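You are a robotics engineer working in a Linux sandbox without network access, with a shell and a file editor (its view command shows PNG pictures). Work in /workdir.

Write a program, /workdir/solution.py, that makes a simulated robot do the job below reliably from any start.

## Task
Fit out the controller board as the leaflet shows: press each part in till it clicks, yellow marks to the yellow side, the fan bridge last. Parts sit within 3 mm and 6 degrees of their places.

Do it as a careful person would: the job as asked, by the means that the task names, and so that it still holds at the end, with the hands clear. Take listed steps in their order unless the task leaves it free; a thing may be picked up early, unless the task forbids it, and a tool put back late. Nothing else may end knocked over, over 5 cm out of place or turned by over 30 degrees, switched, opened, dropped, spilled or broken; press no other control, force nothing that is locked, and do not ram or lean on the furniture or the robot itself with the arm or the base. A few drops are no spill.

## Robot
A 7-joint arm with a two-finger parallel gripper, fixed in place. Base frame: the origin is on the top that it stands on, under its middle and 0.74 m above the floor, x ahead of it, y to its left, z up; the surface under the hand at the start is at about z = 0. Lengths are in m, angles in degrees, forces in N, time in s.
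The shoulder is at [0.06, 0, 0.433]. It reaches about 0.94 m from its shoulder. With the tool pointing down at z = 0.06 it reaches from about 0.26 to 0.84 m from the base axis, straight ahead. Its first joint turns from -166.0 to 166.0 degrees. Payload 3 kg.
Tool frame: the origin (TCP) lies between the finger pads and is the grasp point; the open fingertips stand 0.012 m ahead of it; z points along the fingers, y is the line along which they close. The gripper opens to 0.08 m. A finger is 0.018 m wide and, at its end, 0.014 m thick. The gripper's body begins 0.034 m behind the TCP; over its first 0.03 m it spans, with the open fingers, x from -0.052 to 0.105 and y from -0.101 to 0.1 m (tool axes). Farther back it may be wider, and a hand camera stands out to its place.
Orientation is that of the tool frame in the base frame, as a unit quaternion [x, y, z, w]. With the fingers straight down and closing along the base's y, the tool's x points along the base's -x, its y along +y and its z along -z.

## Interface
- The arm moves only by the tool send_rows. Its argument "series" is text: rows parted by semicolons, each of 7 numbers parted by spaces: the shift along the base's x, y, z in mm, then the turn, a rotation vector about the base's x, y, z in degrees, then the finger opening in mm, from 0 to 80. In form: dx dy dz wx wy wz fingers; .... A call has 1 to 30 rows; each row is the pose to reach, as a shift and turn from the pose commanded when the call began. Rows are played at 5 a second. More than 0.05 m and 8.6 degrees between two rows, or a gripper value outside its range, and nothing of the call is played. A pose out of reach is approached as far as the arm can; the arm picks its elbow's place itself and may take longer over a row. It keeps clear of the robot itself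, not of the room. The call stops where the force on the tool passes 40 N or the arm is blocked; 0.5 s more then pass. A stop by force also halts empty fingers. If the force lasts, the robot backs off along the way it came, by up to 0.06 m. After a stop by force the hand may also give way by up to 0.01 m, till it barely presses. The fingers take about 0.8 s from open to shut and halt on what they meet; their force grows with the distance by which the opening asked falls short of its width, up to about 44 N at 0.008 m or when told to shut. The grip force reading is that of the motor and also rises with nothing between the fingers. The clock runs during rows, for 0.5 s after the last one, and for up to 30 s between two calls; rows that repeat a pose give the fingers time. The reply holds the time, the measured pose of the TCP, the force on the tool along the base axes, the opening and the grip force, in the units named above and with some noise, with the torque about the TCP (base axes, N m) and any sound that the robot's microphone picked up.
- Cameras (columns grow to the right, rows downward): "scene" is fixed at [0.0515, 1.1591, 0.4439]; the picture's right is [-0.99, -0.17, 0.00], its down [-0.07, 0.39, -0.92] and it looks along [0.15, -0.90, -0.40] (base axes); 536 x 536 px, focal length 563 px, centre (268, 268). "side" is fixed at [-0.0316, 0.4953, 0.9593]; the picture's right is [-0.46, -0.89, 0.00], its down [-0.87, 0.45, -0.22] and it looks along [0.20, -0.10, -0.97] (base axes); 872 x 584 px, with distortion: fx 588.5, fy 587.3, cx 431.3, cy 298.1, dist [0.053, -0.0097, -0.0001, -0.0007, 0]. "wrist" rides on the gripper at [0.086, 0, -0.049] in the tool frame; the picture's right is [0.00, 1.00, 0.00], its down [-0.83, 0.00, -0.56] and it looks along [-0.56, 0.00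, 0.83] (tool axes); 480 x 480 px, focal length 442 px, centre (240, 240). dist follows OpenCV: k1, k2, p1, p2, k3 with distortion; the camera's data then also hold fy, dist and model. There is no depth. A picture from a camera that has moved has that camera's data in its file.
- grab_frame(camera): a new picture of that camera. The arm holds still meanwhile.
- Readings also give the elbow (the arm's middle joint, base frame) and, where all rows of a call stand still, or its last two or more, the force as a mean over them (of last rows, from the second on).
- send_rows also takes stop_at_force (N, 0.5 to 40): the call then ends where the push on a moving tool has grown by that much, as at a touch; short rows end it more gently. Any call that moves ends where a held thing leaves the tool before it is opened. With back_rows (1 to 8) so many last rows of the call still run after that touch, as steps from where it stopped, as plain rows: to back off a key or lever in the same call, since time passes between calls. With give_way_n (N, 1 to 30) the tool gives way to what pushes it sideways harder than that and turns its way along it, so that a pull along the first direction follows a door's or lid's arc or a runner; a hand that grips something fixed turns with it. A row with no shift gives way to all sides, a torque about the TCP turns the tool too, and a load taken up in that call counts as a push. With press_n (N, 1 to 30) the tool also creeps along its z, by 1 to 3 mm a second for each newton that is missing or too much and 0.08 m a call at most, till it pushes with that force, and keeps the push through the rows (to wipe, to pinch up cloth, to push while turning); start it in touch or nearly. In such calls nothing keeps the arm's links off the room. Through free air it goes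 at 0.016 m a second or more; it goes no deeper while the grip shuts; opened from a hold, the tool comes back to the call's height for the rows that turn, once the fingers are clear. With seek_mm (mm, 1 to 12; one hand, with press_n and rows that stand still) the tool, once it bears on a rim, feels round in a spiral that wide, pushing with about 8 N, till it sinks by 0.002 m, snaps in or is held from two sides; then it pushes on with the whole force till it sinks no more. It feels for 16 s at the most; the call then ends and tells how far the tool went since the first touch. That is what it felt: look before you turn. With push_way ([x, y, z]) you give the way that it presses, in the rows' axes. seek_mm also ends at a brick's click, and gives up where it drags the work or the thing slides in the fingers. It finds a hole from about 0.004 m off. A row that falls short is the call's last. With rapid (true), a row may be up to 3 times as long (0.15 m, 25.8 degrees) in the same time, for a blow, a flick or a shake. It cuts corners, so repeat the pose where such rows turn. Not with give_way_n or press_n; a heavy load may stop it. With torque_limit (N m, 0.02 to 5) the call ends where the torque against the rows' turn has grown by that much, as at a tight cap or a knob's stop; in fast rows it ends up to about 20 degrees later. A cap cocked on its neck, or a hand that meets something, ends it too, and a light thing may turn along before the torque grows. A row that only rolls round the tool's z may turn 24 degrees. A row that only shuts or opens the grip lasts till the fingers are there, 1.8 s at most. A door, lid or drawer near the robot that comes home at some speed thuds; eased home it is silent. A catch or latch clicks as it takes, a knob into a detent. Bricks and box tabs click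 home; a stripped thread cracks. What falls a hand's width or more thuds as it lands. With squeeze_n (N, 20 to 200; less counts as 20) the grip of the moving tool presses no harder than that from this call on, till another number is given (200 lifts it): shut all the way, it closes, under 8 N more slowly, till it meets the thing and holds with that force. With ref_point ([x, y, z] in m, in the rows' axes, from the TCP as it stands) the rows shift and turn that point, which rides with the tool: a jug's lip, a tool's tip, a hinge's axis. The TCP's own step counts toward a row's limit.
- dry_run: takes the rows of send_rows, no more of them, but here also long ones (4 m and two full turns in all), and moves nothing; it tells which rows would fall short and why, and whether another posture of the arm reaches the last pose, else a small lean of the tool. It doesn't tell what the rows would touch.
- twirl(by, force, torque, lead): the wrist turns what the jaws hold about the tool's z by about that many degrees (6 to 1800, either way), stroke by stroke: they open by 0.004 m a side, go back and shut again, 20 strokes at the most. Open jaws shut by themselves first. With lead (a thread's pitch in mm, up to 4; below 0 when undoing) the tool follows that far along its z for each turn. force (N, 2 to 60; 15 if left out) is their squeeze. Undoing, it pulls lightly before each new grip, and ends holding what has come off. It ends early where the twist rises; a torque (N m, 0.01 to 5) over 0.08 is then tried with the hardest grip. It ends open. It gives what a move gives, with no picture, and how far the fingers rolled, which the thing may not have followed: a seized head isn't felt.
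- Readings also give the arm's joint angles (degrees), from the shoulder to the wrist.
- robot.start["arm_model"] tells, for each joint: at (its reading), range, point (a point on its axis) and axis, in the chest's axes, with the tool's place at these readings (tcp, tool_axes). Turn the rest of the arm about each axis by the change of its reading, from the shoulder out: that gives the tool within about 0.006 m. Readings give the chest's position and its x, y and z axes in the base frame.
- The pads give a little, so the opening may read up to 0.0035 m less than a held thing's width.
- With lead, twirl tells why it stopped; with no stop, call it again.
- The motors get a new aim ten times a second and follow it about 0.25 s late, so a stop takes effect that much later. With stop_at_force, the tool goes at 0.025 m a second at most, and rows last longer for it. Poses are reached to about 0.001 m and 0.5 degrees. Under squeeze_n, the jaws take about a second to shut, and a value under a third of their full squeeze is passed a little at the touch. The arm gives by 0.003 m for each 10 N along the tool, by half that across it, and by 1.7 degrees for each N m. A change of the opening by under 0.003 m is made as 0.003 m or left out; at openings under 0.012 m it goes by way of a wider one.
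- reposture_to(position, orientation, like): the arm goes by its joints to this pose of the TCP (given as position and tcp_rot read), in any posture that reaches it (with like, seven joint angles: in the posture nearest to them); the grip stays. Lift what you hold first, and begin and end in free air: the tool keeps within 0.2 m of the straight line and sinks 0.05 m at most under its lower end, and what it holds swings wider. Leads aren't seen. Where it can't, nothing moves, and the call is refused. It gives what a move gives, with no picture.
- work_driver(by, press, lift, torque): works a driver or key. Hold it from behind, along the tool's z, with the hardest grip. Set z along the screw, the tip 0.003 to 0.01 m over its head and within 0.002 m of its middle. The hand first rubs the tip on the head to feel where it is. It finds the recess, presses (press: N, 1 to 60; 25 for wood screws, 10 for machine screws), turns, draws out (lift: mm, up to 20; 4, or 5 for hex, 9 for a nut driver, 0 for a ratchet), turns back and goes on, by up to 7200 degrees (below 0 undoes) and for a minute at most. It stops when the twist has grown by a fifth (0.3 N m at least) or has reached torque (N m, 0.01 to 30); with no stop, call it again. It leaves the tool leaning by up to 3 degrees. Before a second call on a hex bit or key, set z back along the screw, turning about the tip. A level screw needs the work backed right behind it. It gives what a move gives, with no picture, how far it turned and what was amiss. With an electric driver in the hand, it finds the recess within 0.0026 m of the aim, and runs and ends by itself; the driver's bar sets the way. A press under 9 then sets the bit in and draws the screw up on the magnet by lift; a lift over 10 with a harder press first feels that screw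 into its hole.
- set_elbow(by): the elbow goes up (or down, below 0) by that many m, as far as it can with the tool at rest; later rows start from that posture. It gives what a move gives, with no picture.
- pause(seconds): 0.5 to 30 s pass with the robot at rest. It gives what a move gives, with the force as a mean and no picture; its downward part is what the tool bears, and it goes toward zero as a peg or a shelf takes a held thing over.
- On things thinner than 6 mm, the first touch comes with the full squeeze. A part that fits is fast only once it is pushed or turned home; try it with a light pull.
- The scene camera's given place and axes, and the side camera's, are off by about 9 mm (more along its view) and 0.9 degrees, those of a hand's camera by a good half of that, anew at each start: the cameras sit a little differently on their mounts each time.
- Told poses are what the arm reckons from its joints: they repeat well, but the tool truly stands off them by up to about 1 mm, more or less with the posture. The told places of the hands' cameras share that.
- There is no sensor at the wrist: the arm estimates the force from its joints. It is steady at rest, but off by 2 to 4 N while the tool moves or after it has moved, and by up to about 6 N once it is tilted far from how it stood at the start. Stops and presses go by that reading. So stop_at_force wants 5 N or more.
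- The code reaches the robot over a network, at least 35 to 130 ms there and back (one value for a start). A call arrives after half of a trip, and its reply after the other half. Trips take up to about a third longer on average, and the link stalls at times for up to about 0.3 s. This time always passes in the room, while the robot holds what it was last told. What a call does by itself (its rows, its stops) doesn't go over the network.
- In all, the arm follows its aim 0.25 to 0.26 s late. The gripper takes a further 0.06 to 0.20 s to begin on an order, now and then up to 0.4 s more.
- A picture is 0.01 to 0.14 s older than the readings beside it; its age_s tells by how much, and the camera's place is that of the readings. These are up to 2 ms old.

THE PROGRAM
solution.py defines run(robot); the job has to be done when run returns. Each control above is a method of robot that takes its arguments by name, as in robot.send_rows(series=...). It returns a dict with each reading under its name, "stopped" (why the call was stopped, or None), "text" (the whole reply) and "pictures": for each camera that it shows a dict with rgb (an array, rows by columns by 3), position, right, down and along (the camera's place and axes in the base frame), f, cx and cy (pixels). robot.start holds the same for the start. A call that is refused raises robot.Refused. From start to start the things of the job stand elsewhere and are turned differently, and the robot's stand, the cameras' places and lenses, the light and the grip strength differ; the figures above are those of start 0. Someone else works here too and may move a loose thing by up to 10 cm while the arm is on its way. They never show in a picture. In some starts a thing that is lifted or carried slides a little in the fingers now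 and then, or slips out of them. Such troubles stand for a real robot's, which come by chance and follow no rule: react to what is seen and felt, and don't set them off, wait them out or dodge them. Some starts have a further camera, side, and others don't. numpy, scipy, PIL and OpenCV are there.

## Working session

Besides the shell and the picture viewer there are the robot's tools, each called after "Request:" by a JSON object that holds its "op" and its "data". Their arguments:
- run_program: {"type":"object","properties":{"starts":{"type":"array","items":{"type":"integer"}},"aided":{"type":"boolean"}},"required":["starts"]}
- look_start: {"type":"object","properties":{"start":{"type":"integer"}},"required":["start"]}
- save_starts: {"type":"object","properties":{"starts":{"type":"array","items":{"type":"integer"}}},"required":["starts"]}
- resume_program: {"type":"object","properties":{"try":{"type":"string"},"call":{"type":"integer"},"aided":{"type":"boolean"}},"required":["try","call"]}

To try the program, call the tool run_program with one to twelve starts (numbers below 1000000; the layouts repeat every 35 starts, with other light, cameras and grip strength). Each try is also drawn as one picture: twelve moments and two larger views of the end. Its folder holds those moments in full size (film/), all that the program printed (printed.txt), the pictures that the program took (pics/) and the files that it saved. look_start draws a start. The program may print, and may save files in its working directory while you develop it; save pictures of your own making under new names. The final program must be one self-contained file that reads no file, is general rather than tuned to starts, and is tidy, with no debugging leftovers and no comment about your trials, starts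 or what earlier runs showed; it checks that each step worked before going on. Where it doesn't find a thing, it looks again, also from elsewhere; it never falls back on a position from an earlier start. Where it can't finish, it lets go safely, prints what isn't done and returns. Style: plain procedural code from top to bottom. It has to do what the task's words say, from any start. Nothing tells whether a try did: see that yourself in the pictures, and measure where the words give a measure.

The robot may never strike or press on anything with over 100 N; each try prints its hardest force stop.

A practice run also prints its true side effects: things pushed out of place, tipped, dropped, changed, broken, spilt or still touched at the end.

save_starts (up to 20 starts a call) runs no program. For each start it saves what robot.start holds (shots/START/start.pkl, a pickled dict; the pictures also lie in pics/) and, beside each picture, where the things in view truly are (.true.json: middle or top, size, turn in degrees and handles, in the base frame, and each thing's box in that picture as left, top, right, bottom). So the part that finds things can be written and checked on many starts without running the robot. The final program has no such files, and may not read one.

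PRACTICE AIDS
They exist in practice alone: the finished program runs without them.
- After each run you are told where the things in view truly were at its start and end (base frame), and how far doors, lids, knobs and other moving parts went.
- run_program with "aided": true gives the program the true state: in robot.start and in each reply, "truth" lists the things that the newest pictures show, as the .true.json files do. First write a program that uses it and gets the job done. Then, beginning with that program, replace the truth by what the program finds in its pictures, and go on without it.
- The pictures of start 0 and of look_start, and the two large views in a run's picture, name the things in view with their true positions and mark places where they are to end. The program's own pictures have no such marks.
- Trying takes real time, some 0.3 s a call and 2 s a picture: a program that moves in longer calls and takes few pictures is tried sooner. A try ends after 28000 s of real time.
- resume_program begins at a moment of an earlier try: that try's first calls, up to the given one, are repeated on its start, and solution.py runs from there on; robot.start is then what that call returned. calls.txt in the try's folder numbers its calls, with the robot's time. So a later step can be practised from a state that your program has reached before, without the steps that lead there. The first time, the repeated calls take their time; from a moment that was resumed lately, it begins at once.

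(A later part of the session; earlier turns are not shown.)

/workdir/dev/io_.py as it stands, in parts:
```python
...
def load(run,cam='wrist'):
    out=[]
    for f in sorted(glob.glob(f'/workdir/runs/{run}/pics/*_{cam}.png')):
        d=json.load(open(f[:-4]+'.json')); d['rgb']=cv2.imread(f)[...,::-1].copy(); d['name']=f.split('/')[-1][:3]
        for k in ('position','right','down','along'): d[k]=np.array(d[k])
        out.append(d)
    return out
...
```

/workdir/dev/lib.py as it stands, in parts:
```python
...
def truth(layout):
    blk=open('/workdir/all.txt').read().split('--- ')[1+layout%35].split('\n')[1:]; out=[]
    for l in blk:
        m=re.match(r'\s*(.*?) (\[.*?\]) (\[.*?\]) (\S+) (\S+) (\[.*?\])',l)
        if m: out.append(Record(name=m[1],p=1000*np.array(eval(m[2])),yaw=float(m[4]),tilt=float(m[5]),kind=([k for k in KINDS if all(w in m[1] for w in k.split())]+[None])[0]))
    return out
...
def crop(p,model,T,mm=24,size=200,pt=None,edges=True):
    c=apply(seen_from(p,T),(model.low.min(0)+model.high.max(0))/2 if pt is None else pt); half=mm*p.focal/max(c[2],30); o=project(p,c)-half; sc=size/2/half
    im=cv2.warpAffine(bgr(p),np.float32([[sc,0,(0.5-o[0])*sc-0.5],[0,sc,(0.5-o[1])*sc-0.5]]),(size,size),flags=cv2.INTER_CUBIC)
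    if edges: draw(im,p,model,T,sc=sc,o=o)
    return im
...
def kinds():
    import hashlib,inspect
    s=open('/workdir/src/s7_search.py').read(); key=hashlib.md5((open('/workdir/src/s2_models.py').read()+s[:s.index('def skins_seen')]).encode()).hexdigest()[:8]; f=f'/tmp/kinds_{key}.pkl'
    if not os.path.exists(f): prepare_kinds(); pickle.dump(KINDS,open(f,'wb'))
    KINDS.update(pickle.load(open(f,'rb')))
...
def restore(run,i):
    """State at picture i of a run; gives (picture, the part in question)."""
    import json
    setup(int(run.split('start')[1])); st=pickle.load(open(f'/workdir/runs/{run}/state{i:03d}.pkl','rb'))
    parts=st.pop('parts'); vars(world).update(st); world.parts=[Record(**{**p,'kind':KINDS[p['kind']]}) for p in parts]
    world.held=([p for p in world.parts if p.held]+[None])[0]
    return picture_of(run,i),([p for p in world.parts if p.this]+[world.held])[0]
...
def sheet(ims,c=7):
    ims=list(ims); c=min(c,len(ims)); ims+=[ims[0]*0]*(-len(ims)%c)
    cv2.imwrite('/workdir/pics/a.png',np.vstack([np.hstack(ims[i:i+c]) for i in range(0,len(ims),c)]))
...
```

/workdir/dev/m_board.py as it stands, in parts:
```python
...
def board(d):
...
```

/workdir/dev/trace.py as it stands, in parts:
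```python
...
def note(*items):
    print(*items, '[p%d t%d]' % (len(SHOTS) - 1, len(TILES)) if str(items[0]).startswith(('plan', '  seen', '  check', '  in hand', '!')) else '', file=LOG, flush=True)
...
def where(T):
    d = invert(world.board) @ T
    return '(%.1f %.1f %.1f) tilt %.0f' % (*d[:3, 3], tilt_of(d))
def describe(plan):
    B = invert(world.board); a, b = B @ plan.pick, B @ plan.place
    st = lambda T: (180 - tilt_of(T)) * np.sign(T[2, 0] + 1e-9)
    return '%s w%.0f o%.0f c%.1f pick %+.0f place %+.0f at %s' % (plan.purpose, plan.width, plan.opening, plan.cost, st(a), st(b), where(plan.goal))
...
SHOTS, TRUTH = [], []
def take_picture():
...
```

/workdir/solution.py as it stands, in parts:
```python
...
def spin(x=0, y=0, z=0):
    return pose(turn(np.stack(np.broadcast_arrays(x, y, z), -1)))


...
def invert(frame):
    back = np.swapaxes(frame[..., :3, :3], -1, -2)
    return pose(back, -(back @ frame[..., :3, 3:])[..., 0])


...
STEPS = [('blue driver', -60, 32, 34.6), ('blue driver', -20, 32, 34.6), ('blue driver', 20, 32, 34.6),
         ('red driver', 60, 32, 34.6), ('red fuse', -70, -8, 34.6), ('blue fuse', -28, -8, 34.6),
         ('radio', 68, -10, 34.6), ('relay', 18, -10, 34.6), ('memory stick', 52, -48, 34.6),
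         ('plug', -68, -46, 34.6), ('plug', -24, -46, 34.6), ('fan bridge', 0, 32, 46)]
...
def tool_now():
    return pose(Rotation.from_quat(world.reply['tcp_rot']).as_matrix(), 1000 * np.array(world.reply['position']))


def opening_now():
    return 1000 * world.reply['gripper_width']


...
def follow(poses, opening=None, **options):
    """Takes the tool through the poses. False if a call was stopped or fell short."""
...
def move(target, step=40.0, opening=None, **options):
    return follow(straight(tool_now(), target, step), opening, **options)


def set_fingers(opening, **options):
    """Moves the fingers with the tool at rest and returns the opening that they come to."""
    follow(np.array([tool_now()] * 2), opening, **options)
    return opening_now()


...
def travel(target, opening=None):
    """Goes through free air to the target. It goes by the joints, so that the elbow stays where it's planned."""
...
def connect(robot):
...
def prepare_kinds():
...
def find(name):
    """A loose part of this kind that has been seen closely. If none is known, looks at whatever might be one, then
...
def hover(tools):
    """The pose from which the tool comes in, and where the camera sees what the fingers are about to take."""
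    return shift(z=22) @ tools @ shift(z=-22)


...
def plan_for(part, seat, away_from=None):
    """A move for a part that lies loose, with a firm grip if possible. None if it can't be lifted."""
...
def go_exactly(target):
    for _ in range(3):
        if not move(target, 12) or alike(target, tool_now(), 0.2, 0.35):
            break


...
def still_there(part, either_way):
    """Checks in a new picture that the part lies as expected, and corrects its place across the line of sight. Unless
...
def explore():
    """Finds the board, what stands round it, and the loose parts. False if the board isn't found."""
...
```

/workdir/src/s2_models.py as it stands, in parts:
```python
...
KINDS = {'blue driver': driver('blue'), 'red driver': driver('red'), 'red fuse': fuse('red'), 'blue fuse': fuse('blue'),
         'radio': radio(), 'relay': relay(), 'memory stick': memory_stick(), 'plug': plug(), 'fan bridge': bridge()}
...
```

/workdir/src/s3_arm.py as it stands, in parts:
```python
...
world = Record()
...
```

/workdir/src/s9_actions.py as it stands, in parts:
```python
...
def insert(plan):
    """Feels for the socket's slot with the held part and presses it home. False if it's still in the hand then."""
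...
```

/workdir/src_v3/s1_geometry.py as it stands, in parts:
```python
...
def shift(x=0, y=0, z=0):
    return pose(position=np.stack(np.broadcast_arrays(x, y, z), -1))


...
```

```bash
cd /workdir; export OMP_NUM_THREADS=1; grep -n -i "relay" runs/035_start66/log.txt | head -30; grep -n "plan relay" -A25 runs/035_start66/log.txt | head -70
```

```text
13:  rough relay (193.6 20.7 22.4) tilt 3 203 
29:  rough relay (195.6 19.2 22.0) tilt 8 217 
30:  rough relay (310.5 -18.0 10.8) tilt 90 49 
216:  seen relay (193.8 20.6 19.2) tilt 0 merit 256.0 0.3  [p93 t87]
217:plan relay seat w23 o33 c2.7 pick -0 place +0 at (18.0 -10.0 34.6) tilt 0 t=1070 [p93 t89]
224:  seen relay (165.3 23.3 19.9) tilt 90 merit 405.0 0.11 UNSURE [p96 t92]
225:  seen relay (112.6 17.8 14.6) tilt 90 merit 326.0 0.24  [p96 t94]
226:plan relay lay w23 o33 c6.1 pick +3 place +3 at (138.0 -78.6 19.8) tilt 90 t=1093 [p96 t96]
232:  seen relay (119.8 -54.7 14.9) tilt 90 merit 389.0 0.17  [p99 t99]
233:  seen relay (108.8 -114.8 7.3) tilt 0 merit 164.0 0.15  [p99 t101]
234:plan relay seat w23 o33 c2.6 pick -0 place +0 at (18.0 -10.0 34.6) tilt 0 t=1121 [p99 t103]
245:  rough relay (167.9 -137.4 8.0) tilt 41 285 
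246:  rough relay (-182.3 9.2 16.9) tilt 64 219 
247:  rough relay (110.7 -111.9 8.0) tilt 17 215 
248:  rough relay (222.8 -125.0 5.4) tilt 19 208 
249:  rough relay (-139.1 55.2 26.7) tilt 40 145 
250:plan relay lay w23 o33 c10.5 pick +21 place +21 at (251.6 30.3 19.8) tilt 90 t=1151 [p105 t104]
257:  seen relay (121.7 -51.8 14.1) tilt 90 merit 273.0 0.21  [p108 t107]
258:plan relay lay w26 o36 c15.5 pick -0 place +0 at (251.6 30.3 19.8) tilt 90 t=1190 [p108 t109]
265:  seen relay (177.9 24.0 17.6) tilt 28 merit 397.0 0.12 UNSURE [p111 t112]
267:  seen relay (221.7 34.9 26.6) tilt 87 merit 578.0 0.06 UNSURE [p113 t114]
268:  seen relay (156.4 -26.8 23.9) tilt 55 merit 310.0 0.14  [p113 t116]
271:  seen relay (159.8 -30.8 21.3) tilt 33 merit 278.0 0.11 UNSURE [p114 t121]
276:  rough relay (183.7 32.0 19.4) tilt 38 664 
277:  rough relay (285.3 -9.4 7.9) tilt 16 431 
278:  rough relay (160.5 -28.6 24.0) tilt 30 384 
279:  rough relay (218.0 -38.8 25.8) tilt 13 309 
280:  rough relay (236.8 21.1 23.1) tilt 37 228 
281:  rough relay (163.1 -87.5 8.6) tilt 36 182 
282:  rough relay (127.9 -78.5 19.4) tilt 10 145 
217:plan relay seat w23 o33 c2.7 pick -0 place +0 at (18.0 -10.0 34.6) tilt 0 t=1070 [p93 t89]
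218-  check moved [0.5 0.9 0.9] 1.0 [506. 645. 640. 483. 368.] [0.26 0.39 0.38 0.24 0.18] [p94 t89]
219-  grip 22.5 of 23.0 room 11.8 off [ 0.1 -0.2  0.2] 
220-   >  thing left the tool  [ 1. -1. -1.] 
221-! dropped [p94 t90]
222-  holder q 0.01 
223-  seen plug (105.2 -22.9 22.4) tilt 90 merit 145.0 0.31  [p96 t90]
224-  seen relay (165.3 23.3 19.9) tilt 90 merit 405.0 0.11 UNSURE [p96 t92]
225-  seen relay (112.6 17.8 14.6) tilt 90 merit 326.0 0.24  [p96 t94]
226:plan relay lay w23 o33 c6.1 pick +3 place +3 at (138.0 -78.6 19.8) tilt 90 t=1093 [p96 t96]
227-  check moved [-0.2 -0.  -0.1] 0.0 [418. 418. 377. 366. 363.] [0.19 0.19 0.17 0.12 0.1 ] [p97 t96]
228-  grip 23.0 of 23.0 room 7.3 off [0.3 0.1 0.7] 
229-   >  thing left the tool  [2. 1. 1.] 
230-! dropped [p97 t97]
231-  seen plug (103.4 -65.6 26.1) tilt 180 merit 278.0 0.31  [p99 t97]
232-  seen relay (119.8 -54.7 14.9) tilt 90 merit 389.0 0.17  [p99 t99]
233-  seen relay (108.8 -114.8 7.3) tilt 0 merit 164.0 0.15  [p99 t101]
234:plan relay seat w23 o33 c2.6 pick -0 place +0 at (18.0 -10.0 34.6) tilt 0 t=1121 [p99 t103]
235-  check moved [ 2.2 -1.4 -1.9] 0.0 [ 49. 195. 184. 197. 165.] [0.05 0.2  0.15 0.15 0.09] [p100 t103]
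236-   > in row 6: the force on the tool changed by as much as was asked  [2. 0. 1.] 
237-! no grip [ 0.4 -0.7 10.3] [p100 t104]
238-! look around [p102 t104]
239-  holder q 0.00 
240-  rough memory stick (230.7 -149.2 8.6) tilt 72 442 
241-  rough plug (281.9 31.1 11.0) tilt 90 405 
242-  rough plug (42.1 -74.7 25.8) tilt 118 142 
243-  rough plug (-94.4 -17.3 36.9) tilt 89 140 
244-  rough plug (57.3 -78.4 28.4) tilt 144 106 
245-  rough relay (167.9 -137.4 8.0) tilt 41 285 
246-  rough relay (-182.3 9.2 16.9) tilt 64 219 
247-  rough relay (110.7 -111.9 8.0) tilt 17 215 
248-  rough relay (222.8 -125.0 5.4) tilt 19 208 
249-  rough relay (-139.1 55.2 26.7) tilt 40 145 
250:plan relay lay w23 o33 c10.5 pick +21 place +21 at (251.6 30.3 19.8) tilt 90 t=1151 [p105 t104]
251-  check moved [-0.9 -1.  -0.5] 0.0 [465. 462. 447. 471. 379.] [0.13 0.13 0.1  0.1  0.08] [p106 t104]
252-  grip 22.9 of 23.0 room 10.4 off [0.1 0.  0.1] 
253-   >  thing left the tool  [ 1.  0. -0.] 
254-! posture [ 19.   4.   0. 157. -31.  35. -28.] [ 28.  31.   1. 144.   2.  26.  -1.] [p106 t105]
255-! dropped [p106 t105]
256-  seen plug (105.2 -62.6 26.1) tilt 180 merit 258.0 0.3  [p108 t105]
257-  seen relay (121.7 -51.8 14.1) tilt 90 merit 273.0 0.21  [p108 t107]
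258:plan relay lay w26 o36 c15.5 pick -0 place +0 at (251.6 30.3 19.8) tilt 90 t=1190 [p108 t109]
259-  check moved [-0.3  0.3 -0.1] 0.0 [466. 460. 344. 334. 334.] [0.18 0.18 0.12 0.11 0.13] [p109 t109]
260-  grip 25.0 of 26.4 room 8.0 off [-0.1  0.3 -0.7] 
261-   > e on the tool passed its limit at 40 N (the readings are from after the stop)  [ 0. -0.  0.] 
262-! dropped [p109 t110]
263-  holder q 0.03 
264-  seen plug (145.3 -3.3 38.1) tilt 90 merit 242.0 0.3  [p111 t110]
265-  seen relay (177.9 24.0 17.6) tilt 28 merit 397.0 0.12 UNSURE [p111 t112]
266-  holder q 0.02 
267-  seen relay (221.7 34.9 26.6) tilt 87 merit 578.0 0.06 UNSURE [p113 t114]
268-  seen relay (156.4 -26.8 23.9) tilt 55 merit 310.0 0.14  [p113 t116]
269-  holder q 0.02 
270-  seen plug (145.0 -3.9 37.6) tilt 90 merit 297.0 0.26  [p114 t118]
271-  seen relay (159.8 -30.8 21.3) tilt 33 merit 278.0 0.11 UNSURE [p114 t121]
272-! look around [p116 t124]
273-  holder q 0.02 
274-  rough memory stick (315.6 -42.8 5.2) tilt 90 496 
275-  rough plug (112.8 29.5 41.3) tilt 104 115 
276-  rough relay (183.7 32.0 19.4) tilt 38 664 
277-  rough relay (285.3 -9.4 7.9) tilt 16 431 
278-  rough relay (160.5 -28.6 24.0) tilt 30 384 
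279-  rough relay (218.0 -38.8 25.8) tilt 13 309 
280-  rough relay (236.8 21.1 23.1) tilt 37 228 
281-  rough relay (163.1 -87.5 8.6) tilt 36 182 
282-  rough relay (127.9 -78.5 19.4) tilt 10 145 
283-  rough relay (184.6 -90.5 7.1) tilt 24 137 
--
287:plan relay seat w23 o33 c5.7 pick +15 place +15 at (18.0 -10.0 34.6) tilt 0 t=1270 [p121 t128]
288-  check moved [ 3.7 -1.5 -1.7] 1.0 [-45. 286. 184. 207. 153.] [0.01 0.34 0.23 0.24 0.18] [p122 t128]
```

```bash
cd /workdir; export OMP_NUM_THREADS=1; cat dev/pics.py; python - <<'E'
import sys; sys.path.insert(0,'dev')
from lib import *
kinds()
ims=[]
for i in (92,93,94):
    p,part=restore('035_start66',i)
    T=world.board@shift(193.8,20.6,22.6)
    ims.append(crop(p,KINDS['relay'].model,T,mm=30,size=480,edges=False))
    print([ (t['name'],t.get('centre'),t.get('turn'),t.get('tilt')) for t in world.truth if 'relay' in t['name']])
print(world.truth[0])
sheet(ims,3)
E
```

```text
from lib import *
kinds()
run=sys.argv[1]; restore(run,int(sys.argv[2])); ims=[]
for i in sys.argv[2:]:
    p=picture_of(run,int(i)); ims.append(text(cv2.resize(bgr(p),(400,400)),'p'+i))
sheet(ims,4)
[('grey relay', [0.38, 0.082, 0.029], None, 1)]
[('grey relay', [0.38, 0.082, 0.029], None, 1)]
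[('grey relay', [0.38, 0.082, 0.029], None, 1)]
{'name': 'blue stepper driver', 'centre': [0.511, 0.197, 0.04], 'size': [0.02, 0.015, 0.022], 'yaw': -135.0, 'tilt': 0, 'foot_top_z': [0.029, 0.051]}
```

View /workdir/pics/a.png

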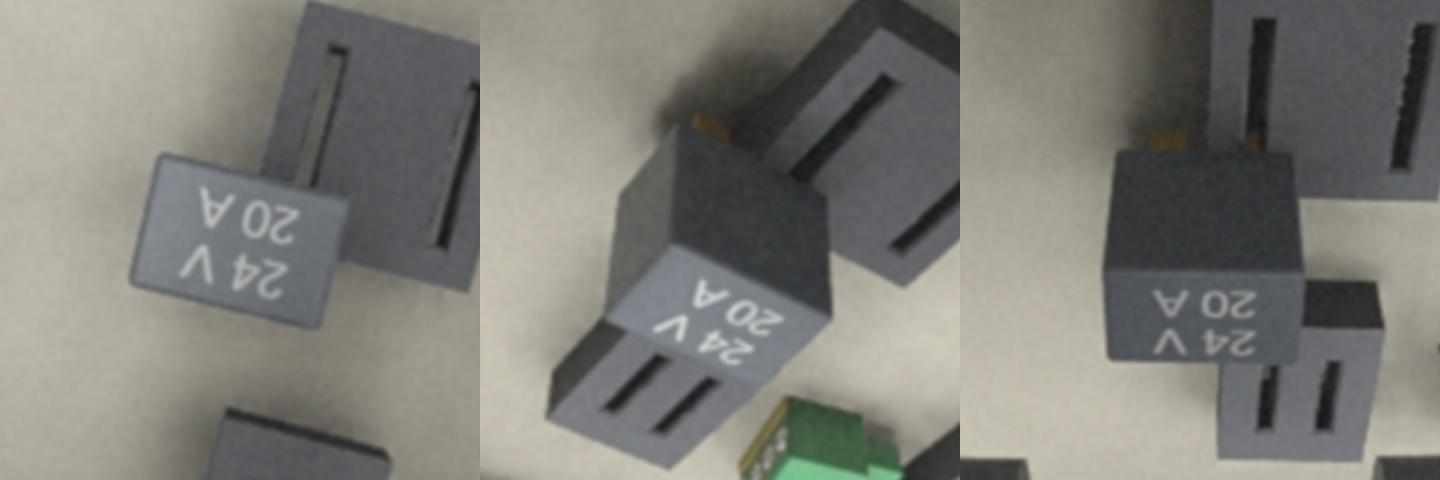

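```bash
cd /workdir; export OMP_NUM_THREADS=1; cp -r src src_v4; python - <<'E'
import pickle
keys=[round(pickle.load(open(f'shots/{s}/start.pkl','rb'))['pictures']['scene']['position'][0]*1e4+pickle.load(open(f'shots/{s}/start.pkl','rb'))['pictures']['scene']['f']*10) for s in (31,66,101,136,171,206)]
print(keys)
print([float(pickle.load(open(f'shots/{s}/start.pkl','rb'))['pictures']['wrist']['rgb'].mean()) for s in (31,66,101,136,171,206)])
print([pickle.load(open(f'shots/{s}/start.pkl','rb'))['pictures']['wrist']['position'] for s in (31,66,101,136,171,206)])
print([pickle.load(open(f'shots/{s}/start.pkl','rb'))['pictures']['scene']['position'] for s in (31,66,101,136,171,206)])
E
head -5 runs/035_start66/calls.txt; grep -n "" runs/035_start66/calls.txt | sed -n 640,660p | cut -c1-250
```

```text
[14147, 14779, 16995, 14082, 14876, 14735]
[99.51103587962963, 110.37648726851852, 126.18706741898148, 105.51321469907407, 91.74081886574074, 118.75060329861111]
[array([0.1589, 0.4474, 0.356 ]), array([0.3897, 0.0913, 0.3392]), array([0.4086, 0.0242, 0.4092]), array([ 0.3788, -0.1445,  0.3923]), array([0.3927, 0.249 , 0.3621]), array([0.4284, 0.2196, 0.3717])]
[array([0.7785, 1.0105, 0.506 ]), array([0.8258, 1.0412, 0.3605]), array([0.9632, 1.2887, 0.6327]), array([0.7515, 1.032 , 0.5406]), array([0.7513, 1.4174, 0.4969]), array([0.8151, 1.0333, 0.4108])]
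1 14.4 s grab_frame
2 15.4 s send_rows
3 17.2 s reposture_to
4 17.2 s grab_frame
5 20.7 s reposture_to
640:640 1129.8 s grab_frame
641:641 1132.5 s send_rows
642:642 1133.9 s send_rows
643:643 1135.5 s send_rows
644:644 1137.5 s reposture_to
645:645 1138.5 s reposture_to
646:646 1138.6 s grab_frame
647:647 1140.7 s reposture_to
648:648 1141.8 s reposture_to
649:649 1141.8 s grab_frame
650:650 1147.0 s reposture_to
651:651 1147.0 s grab_frame
652:652 1149.0 s reposture_to
653:653 1149.0 s grab_frame
654:654 1151.4 s reposture_to
655:655 1151.5 s grab_frame
656:656 1172.4 s send_rows
657:657 1174.7 s reposture_to
658:658 1174.8 s grab_frame
659:659 1177.3 s send_rows
660:660 1178.1 s send_rows
```

```bash
cd /workdir; export OMP_NUM_THREADS=1; cat > dev/exp_relay.py <<'E'


def status(tag, seconds=1):
    world.reply = world.robot.pause(seconds=seconds)
    r = world.reply
    note(tag, 'z %.1f' % (tool_now()[2, 3] - world.z0), 'F', np.array(r['ft_force']), 'T', np.array(r['torque']), 'w %.1f' % opening_now(), 't %.0f' % r['time_s'])
def truth_now(tag):
    p = take_picture()
    note('   ', tag, [(t['name'][:12], t['centre'], t['yaw'], t['tilt'], t.get('foot_top_z')) for t in TRUTH if 'relay' in t['name'] or 'kit' in t['name'] or 'control' in t['name']])
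def _run(robot):
    connect(robot); prepare_kinds()
    s = robot.start['pictures']['scene']
    variant = [14147, 14779, 16995, 14082, 14876, 14735].index(round(s['position'][0] * 1e4 + s['f'] * 10))
    note('variant', variant)
    explore()
    part = find('relay'); plan = plan_for(part, STEPS[7][1:]); note('plan', describe(plan), where(part.pose))
    offset = invert(plan.part.pose) @ plan.pick
    travel(hover(plan.pick), plan.opening); still_there(part, True)
    target = part.pose @ offset
    move(shift(z=2) @ target, 8, stop_at_force=12); go_exactly(target); world.z0 = tool_now()[2, 3]
    status('before grip'); set_fingers(0); status('gripped'); truth_now('gripped')
    start = tool_now()
    move(shift(z=8) @ tool_now(), 1.5, stop_at_force=5); note('lift stopped', world.reply['stopped'], world.reply['ft_force']); status('lifted'); truth_now('lifted')
    base = shift(z=4) @ start; move(base); status('at 4')
    pivot = part.pose @ shift(z=-3)
    def rocked(up, vector):
        return shift(z=up) @ pivot @ spin(*vector) @ invert(pivot) @ start
    if variant == 0:
        for i in range(8):
            status('hold', 10)
        truth_now('held')
        move(shift(z=8) @ start); 
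        for i in range(4):
            status('hold', 10)
    elif variant == 4:
        way = invert(part.pose) @ world.board @ shift(210, 5, 22); sx = np.sign(way[0, 3])
        edge = part.pose @ shift(11.4 * sx, 0, 3.4)
        for a in range(5, 41, 5):
            move(shift(z=2 + a / 10) @ edge @ spin(y=a * sx) @ invert(edge) @ start, stop_at_force=25); status('pry %d' % a)
    else:
        for cycle in range(10):
            up = 3 + cycle * 0.8
            a = np.radians(np.arange(1, 25) * 45)
            vs = {1: np.c_[0 * a, 6 * np.sin(a), 0 * a], 2: np.c_[6 * np.sin(a), 0 * a, 0 * a], 3: np.c_[0 * a, 0 * a, 6 * np.sin(a)], 5: np.c_[4 * np.cos(a), 4 * np.sin(a), 0 * a]}[variant]
            follow(np.array([rocked(up, v) for v in vs] + [rocked(up, (0, 0, 0))]))
            note('   stop', world.reply['stopped']); status('cycle %d' % cycle)
            if cycle % 3 == 2: truth_now('')
    truth_now('end')
    move(shift(z=6) @ tool_now(), 1.5, stop_at_force=5); note('lift stopped', world.reply['stopped']); status('lifted'); truth_now('lifted')
E
cat src/s*.py dev/trace.py dev/exp_relay.py > solution.py; python -m py_compile solution.py; cp solution.py /tmp/exp1.py
```

```text
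(no output)
```

Request:
{"op": "run_program", "data": {"starts": [31,66,101,136,171,206], "aided": true}}

```text
start 31: the program ran to its end; ended at 230 s after 61 calls; force stops 0; side effects: bed relay is still touched; picture: runs/037_start31/film.png
truly, at the start (base frame, m): blue stepper driver middle [0.714, 0.411, 0.019], turned -33.0 degrees; blue stepper driver middle [0.432, 0.328, 0.008], turned 137.0 degrees; blue stepper driver middle [0.625, 0.516, 0.008], turned 119.0 degrees; red stepper driver middle [0.646, 0.507, 0.019], turned -49.0 degrees; red blade fuse middle [0.651, 0.375, 0.025], turned -135.0 degrees; blue blade fuse middle [0.582, 0.177, 0.015], turned -119.0 degrees; grey relay middle [0.38, 0.082, 0.03], turned -43.0 degrees; silver radio module middle [0.399, 0.028, 0.02], turned 98.0 degrees; green terminal plug middle [0.318, -0.002, 0.019], turned -10.0 degrees; green terminal plug middle [0.375, 0.149, 0.019], turned 58.0 degrees; purple memory stick middle [0.299, 0.066, 0.031], turned -135.0 degrees; orange fan bridge middle [0.699, 0.298, 0.03], turned -135.0 degrees; controller board middle [0.502, 0.233, 0.029], turned -135.0 degrees
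truly, at the end (base frame, m): blue stepper driver middle [0.713, 0.411, 0.019], turned -33.0 degrees; blue stepper driver middle [0.432, 0.328, 0.008], turned 137.0 degrees; blue stepper driver middle [0.625, 0.516, 0.008], turned 119.0 degrees; red stepper driver middle [0.645, 0.507, 0.019], turned -49.0 degrees; red blade fuse middle [0.65, 0.374, 0.025], turned -135.0 degrees; blue blade fuse middle [0.582, 0.177, 0.015], turned -119.0 degrees; grey relay middle [0.38, 0.081, 0.044], turned -43.0 degrees; silver radio module middle [0.398, 0.028, 0.02], turned 98.0 degrees; green terminal plug middle [0.318, -0.002, 0.019], turned -10.0 degrees; green terminal plug middle [0.375, 0.149, 0.019], turned 58.0 degrees; purple memory stick middle [0.299, 0.065, 0.031], turned -135.0 degrees; orange fan bridge middle [0.699, 0.297, 0.03], turned -135.0 degrees; controller board middle [0.502, 0.233, 0.029], turned -135.0 degrees; controller kit board middle [0.509, 0.226, 0.011], turned -135.0 degrees; leaflet middle [0.664, 0.005, 0.133], turned -141.0 degrees

start 66: the program ran to its end; ended at 172 s after 71 calls; force stops 0; side effects: bed relay is still touched; picture: runs/037_start66/film.png
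truly, at the start (base frame, m): blue stepper driver middle [0.714, 0.411, 0.019], turned -33.0 degrees; blue stepper driver middle [0.432, 0.328, 0.008], turned 137.0 degrees; blue stepper driver middle [0.625, 0.516, 0.008], turned 119.0 degrees; red stepper driver middle [0.646, 0.507, 0.019], turned -49.0 degrees; red blade fuse middle [0.651, 0.375, 0.025], turned -135.0 degrees; blue blade fuse middle [0.582, 0.177, 0.015], turned -119.0 degrees; grey relay middle [0.38, 0.082, 0.03], turned -43.0 degrees; silver radio module middle [0.399, 0.028, 0.02], turned 98.0 degrees; green terminal plug middle [0.318, -0.002, 0.019], turned -10.0 degrees; green terminal plug middle [0.375, 0.149, 0.019], turned 58.0 degrees; purple memory stick middle [0.299, 0.066, 0.031], turned -135.0 degrees; orange fan bridge middle [0.699, 0.298, 0.03], turned -135.0 degrees; leaflet middle [0.664, 0.005, 0.133], turned -141.0 degrees; controller board middle [0.502, 0.233, 0.029], turned -135.0 degrees; controller kit board middle [0.509, 0.226, 0.011], turned -135.0 degrees
truly, at the end (base frame, m): blue stepper driver middle [0.713, 0.411, 0.019], turned -33.0 degrees; blue stepper driver middle [0.432, 0.328, 0.008], turned 137.0 degrees; blue stepper driver middle [0.625, 0.516, 0.008], turned 119.0 degrees; red stepper driver middle [0.645, 0.507, 0.019], turned -49.0 degrees; red blade fuse middle [0.65, 0.374, 0.025], turned -135.0 degrees; blue blade fuse middle [0.582, 0.177, 0.015], turned -119.0 degrees; grey relay middle [0.383, 0.086, 0.032], turned -43.0 degrees; silver radio module middle [0.398, 0.028, 0.02], turned 98.0 degrees; green terminal plug middle [0.318, -0.002, 0.019], turned -10.0 degrees; green terminal plug middle [0.375, 0.149, 0.019], turned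 58.0 degrees; purple memory stick middle [0.299, 0.066, 0.031], turned -135.0 degrees; orange fan bridge middle [0.699, 0.297, 0.03], turned -135.0 degrees; controller board middle [0.502, 0.233, 0.029], turned -135.0 degrees; controller kit board middle [0.509, 0.226, 0.011], turned -135.0 degrees; leaflet middle [0.664, 0.005, 0.133], turned -141.0 degrees

start 101: the program ran to its end; ended at 175 s after 71 calls; force stops 0; side effects: bed relay is still touched; picture: runs/037_start101/film.png
truly, at the start (base frame, m): blue stepper driver middle [0.714, 0.411, 0.019], turned -33.0 degrees; blue stepper driver middle [0.432, 0.328, 0.008], turned 137.0 degrees; blue stepper driver middle [0.625, 0.516, 0.008], turned 119.0 degrees; red stepper driver middle [0.646, 0.507, 0.019], turned -49.0 degrees; red blade fuse middle [0.651, 0.375, 0.025], turned -135.0 degrees; blue blade fuse middle [0.582, 0.177, 0.015], turned -119.0 degrees; grey relay middle [0.38, 0.082, 0.03], turned -43.0 degrees; silver radio module middle [0.399, 0.028, 0.02], turned 98.0 degrees; green terminal plug middle [0.318, -0.002, 0.019], turned -10.0 degrees; green terminal plug middle [0.375, 0.149, 0.019], turned 58.0 degrees; purple memory stick middle [0.299, 0.066, 0.031], turned -135.0 degrees; orange fan bridge middle [0.699, 0.298, 0.03], turned -135.0 degrees; leaflet middle [0.664, 0.005, 0.133], turned -141.0 degrees; controller board middle [0.502, 0.233, 0.029], turned -135.0 degrees; controller kit board middle [0.509, 0.226, 0.011], turned -135.0 degrees
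truly, at the end (base frame, m): blue stepper driver middle [0.713, 0.411, 0.019], turned -33.0 degrees; blue stepper driver middle [0.432, 0.328, 0.008], turned 137.0 degrees; blue stepper driver middle [0.625, 0.516, 0.008], turned 119.0 degrees; red stepper driver middle [0.645, 0.507, 0.019], turned -49.0 degrees; red blade fuse middle [0.65, 0.374, 0.025], turned -135.0 degrees; blue blade fuse middle [0.581, 0.177, 0.015], turned -119.0 degrees; grey relay middle [0.38, 0.083, 0.043], turned -43.0 degrees; silver radio module middle [0.397, 0.029, 0.02], turned 97.0 degrees; green terminal plug middle [0.316, -0.001, 0.019], turned -10.0 degrees; green terminal plug middle [0.374, 0.15, 0.019], turned 58.0 degrees; purple memory stick middle [0.298, 0.067, 0.031], turned -135.0 degrees; orange fan bridge middle [0.699, 0.297, 0.03], turned -135.0 degrees; controller board middle [0.501, 0.234, 0.029], turned -135.0 degrees; controller kit board middle [0.508, 0.226, 0.011], turned -135.0 degrees; leaflet middle [0.664, 0.005, 0.133], turned -141.0 degrees

start 136: the program ran to its end; ended at 177 s after 71 calls; force stops 0; side effects: bed relay is still touched; picture: runs/037_start136/film.png
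truly, at the start (base frame, m): blue stepper driver middle [0.713, 0.411, 0.019], turned -32.0 degrees; blue stepper driver middle [0.432, 0.328, 0.008], turned 137.0 degrees; blue stepper driver middle [0.625, 0.516, 0.008], turned 119.0 degrees; red stepper driver middle [0.645, 0.507, 0.019], turned -49.0 degrees; red blade fuse middle [0.651, 0.375, 0.025], turned -135.0 degrees; blue blade fuse middle [0.582, 0.177, 0.015], turned -119.0 degrees; grey relay middle [0.38, 0.082, 0.03], turned -43.0 degrees; silver radio module middle [0.399, 0.028, 0.02], turned 98.0 degrees; green terminal plug middle [0.318, -0.002, 0.019], turned -10.0 degrees; green terminal plug middle [0.375, 0.15, 0.019], turned 58.0 degrees; purple memory stick middle [0.299, 0.066, 0.031], turned -135.0 degrees; orange fan bridge middle [0.699, 0.298, 0.03], turned -135.0 degrees; leaflet middle [0.664, 0.005, 0.133], turned -141.0 degrees
truly, at the end (base frame, m): blue stepper driver middle [0.713, 0.411, 0.019], turned -33.0 degrees; blue stepper driver middle [0.432, 0.328, 0.008], turned 137.0 degrees; blue stepper driver middle [0.625, 0.516, 0.008], turned 119.0 degrees; red stepper driver middle [0.645, 0.507, 0.019], turned -49.0 degrees; red blade fuse middle [0.65, 0.375, 0.025], turned -135.0 degrees; blue blade fuse middle [0.582, 0.177, 0.015], turned -119.0 degrees; grey relay middle [0.38, 0.082, 0.034], turned -43.0 degrees; silver radio module middle [0.399, 0.028, 0.02], turned 98.0 degrees; green terminal plug middle [0.318, -0.002, 0.019], turned -10.0 degrees; green terminal plug middle [0.375, 0.15, 0.019], turned 58.0 degrees; purple memory stick middle [0.299, 0.066, 0.031], turned -135.0 degrees; orange fan bridge middle [0.699, 0.298, 0.03], turned -135.0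 degrees; controller board middle [0.502, 0.233, 0.029], turned -135.0 degrees; controller kit board middle [0.509, 0.226, 0.011], turned -135.0 degrees; leaflet middle [0.664, 0.005, 0.133], turned -141.0 degrees

start 171: the program ran to its end; ended at 119 s after 64 calls; force stops 0; side effects: bed relay is still touched; picture: runs/037_start171/film.png
truly, at the start (base frame, m): blue stepper driver middle [0.714, 0.411, 0.019], turned -33.0 degrees; blue stepper driver middle [0.432, 0.328, 0.008], turned 137.0 degrees; blue stepper driver middle [0.625, 0.516, 0.008], turned 119.0 degrees; red stepper driver middle [0.646, 0.507, 0.019], turned -49.0 degrees; red blade fuse middle [0.651, 0.375, 0.025], turned -135.0 degrees; blue blade fuse middle [0.582, 0.177, 0.015], turned -119.0 degrees; grey relay middle [0.38, 0.082, 0.03], turned -43.0 degrees; silver radio module middle [0.399, 0.028, 0.02], turned 98.0 degrees; green terminal plug middle [0.318, -0.002, 0.019], turned -10.0 degrees; green terminal plug middle [0.375, 0.149, 0.019], turned 58.0 degrees; purple memory stick middle [0.299, 0.066, 0.031], turned -135.0 degrees; orange fan bridge middle [0.699, 0.298, 0.03], turned -135.0 degrees; controller board middle [0.502, 0.233, 0.029], turned -135.0 degrees; controller kit board middle [0.509, 0.226, 0.011], turned -135.0 degrees; leaflet middle [0.664, 0.005, 0.133], turned -141.0 degrees
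truly, at the end (base frame, m): blue stepper driver middle [0.714, 0.412, 0.019], turned -32.0 degrees; blue stepper driver middle [0.432, 0.328, 0.008], turned 137.0 degrees; blue stepper driver middle [0.625, 0.516, 0.008], turned 119.0 degrees; red stepper driver middle [0.645, 0.507, 0.019], turned -48.0 degrees; red blade fuse middle [0.652, 0.374, 0.025], turned -134.0 degrees; blue blade fuse middle [0.585, 0.176, 0.015], turned -118.0 degrees; grey relay middle [0.377, 0.083, 0.046], turned -43.0 degrees; silver radio module middle [0.403, 0.026, 0.02], turned 98.0 degrees; green terminal plug middle [0.322, -0.005, 0.019], turned -9.0 degrees; green terminal plug middle [0.378, 0.147, 0.019], turned 59.0 degrees; purple memory stick middle [0.303, 0.062, 0.031], turned -135.0 degrees; orange fan bridge middle [0.701, 0.298, 0.03], turned -134.0 degrees; controller board middle [0.504, 0.232, 0.029], turned -134.0 degrees; controller kit board middle [0.512, 0.225, 0.011], turned -134.0 degrees; leaflet middle [0.664, 0.005, 0.133], turned -141.0 degrees

start 206: the program ran to its end; ended at 169 s after 69 calls; force stops 0; side effects: bed relay is still touched; picture: runs/037_start206/film.png
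truly, at the start (base frame, m): blue stepper driver middle [0.714, 0.411, 0.019], turned -33.0 degrees; blue stepper driver middle [0.432, 0.328, 0.008], turned 137.0 degrees; blue stepper driver middle [0.625, 0.516, 0.008], turned 119.0 degrees; red stepper driver middle [0.646, 0.507, 0.019], turned -49.0 degrees; red blade fuse middle [0.651, 0.375, 0.025], turned -135.0 degrees; blue blade fuse middle [0.582, 0.177, 0.015], turned -119.0 degrees; grey relay middle [0.38, 0.082, 0.03], turned -43.0 degrees; silver radio module middle [0.399, 0.028, 0.02], turned 98.0 degrees; green terminal plug middle [0.318, -0.002, 0.019], turned -10.0 degrees; green terminal plug middle [0.375, 0.149, 0.019], turned 58.0 degrees; purple memory stick middle [0.299, 0.066, 0.031], turned -135.0 degrees; orange fan bridge middle [0.699, 0.298, 0.03], turned -135.0 degrees; controller board middle [0.502, 0.233, 0.029], turned -135.0 degrees; controller kit board middle [0.509, 0.226, 0.011], turned -135.0 degrees; leaflet middle [0.664, 0.005, 0.133], turned -141.0 degrees
truly, at the end (base frame, m): blue stepper driver middle [0.714, 0.411, 0.019], turned -33.0 degrees; blue stepper driver middle [0.432, 0.328, 0.008], turned 137.0 degrees; blue stepper driver middle [0.625, 0.516, 0.008], turned 119.0 degrees; red stepper driver middle [0.646, 0.507, 0.019], turned -49.0 degrees; red blade fuse middle [0.651, 0.375, 0.025], turned -135.0 degrees; blue blade fuse middle [0.582, 0.177, 0.015], turned -119.0 degrees; grey relay middle [0.379, 0.081, 0.038], turned -43.0 degrees; silver radio module middle [0.398, 0.029, 0.02], turned 98.0 degrees; green terminal plug middle [0.317, -0.001, 0.019], turned -10.0 degrees; green terminal plug middle [0.375, 0.15, 0.019], turned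 58.0 degrees; purple memory stick middle [0.299, 0.066, 0.031], turned -135.0 degrees; orange fan bridge middle [0.699, 0.298, 0.03], turned -135.0 degrees; controller board middle [0.502, 0.233, 0.029], turned -135.0 degrees; controller kit board middle [0.509, 0.226, 0.011], turned -135.0 degrees; leaflet middle [0.664, 0.005, 0.133], turned -141.0 degrees
```

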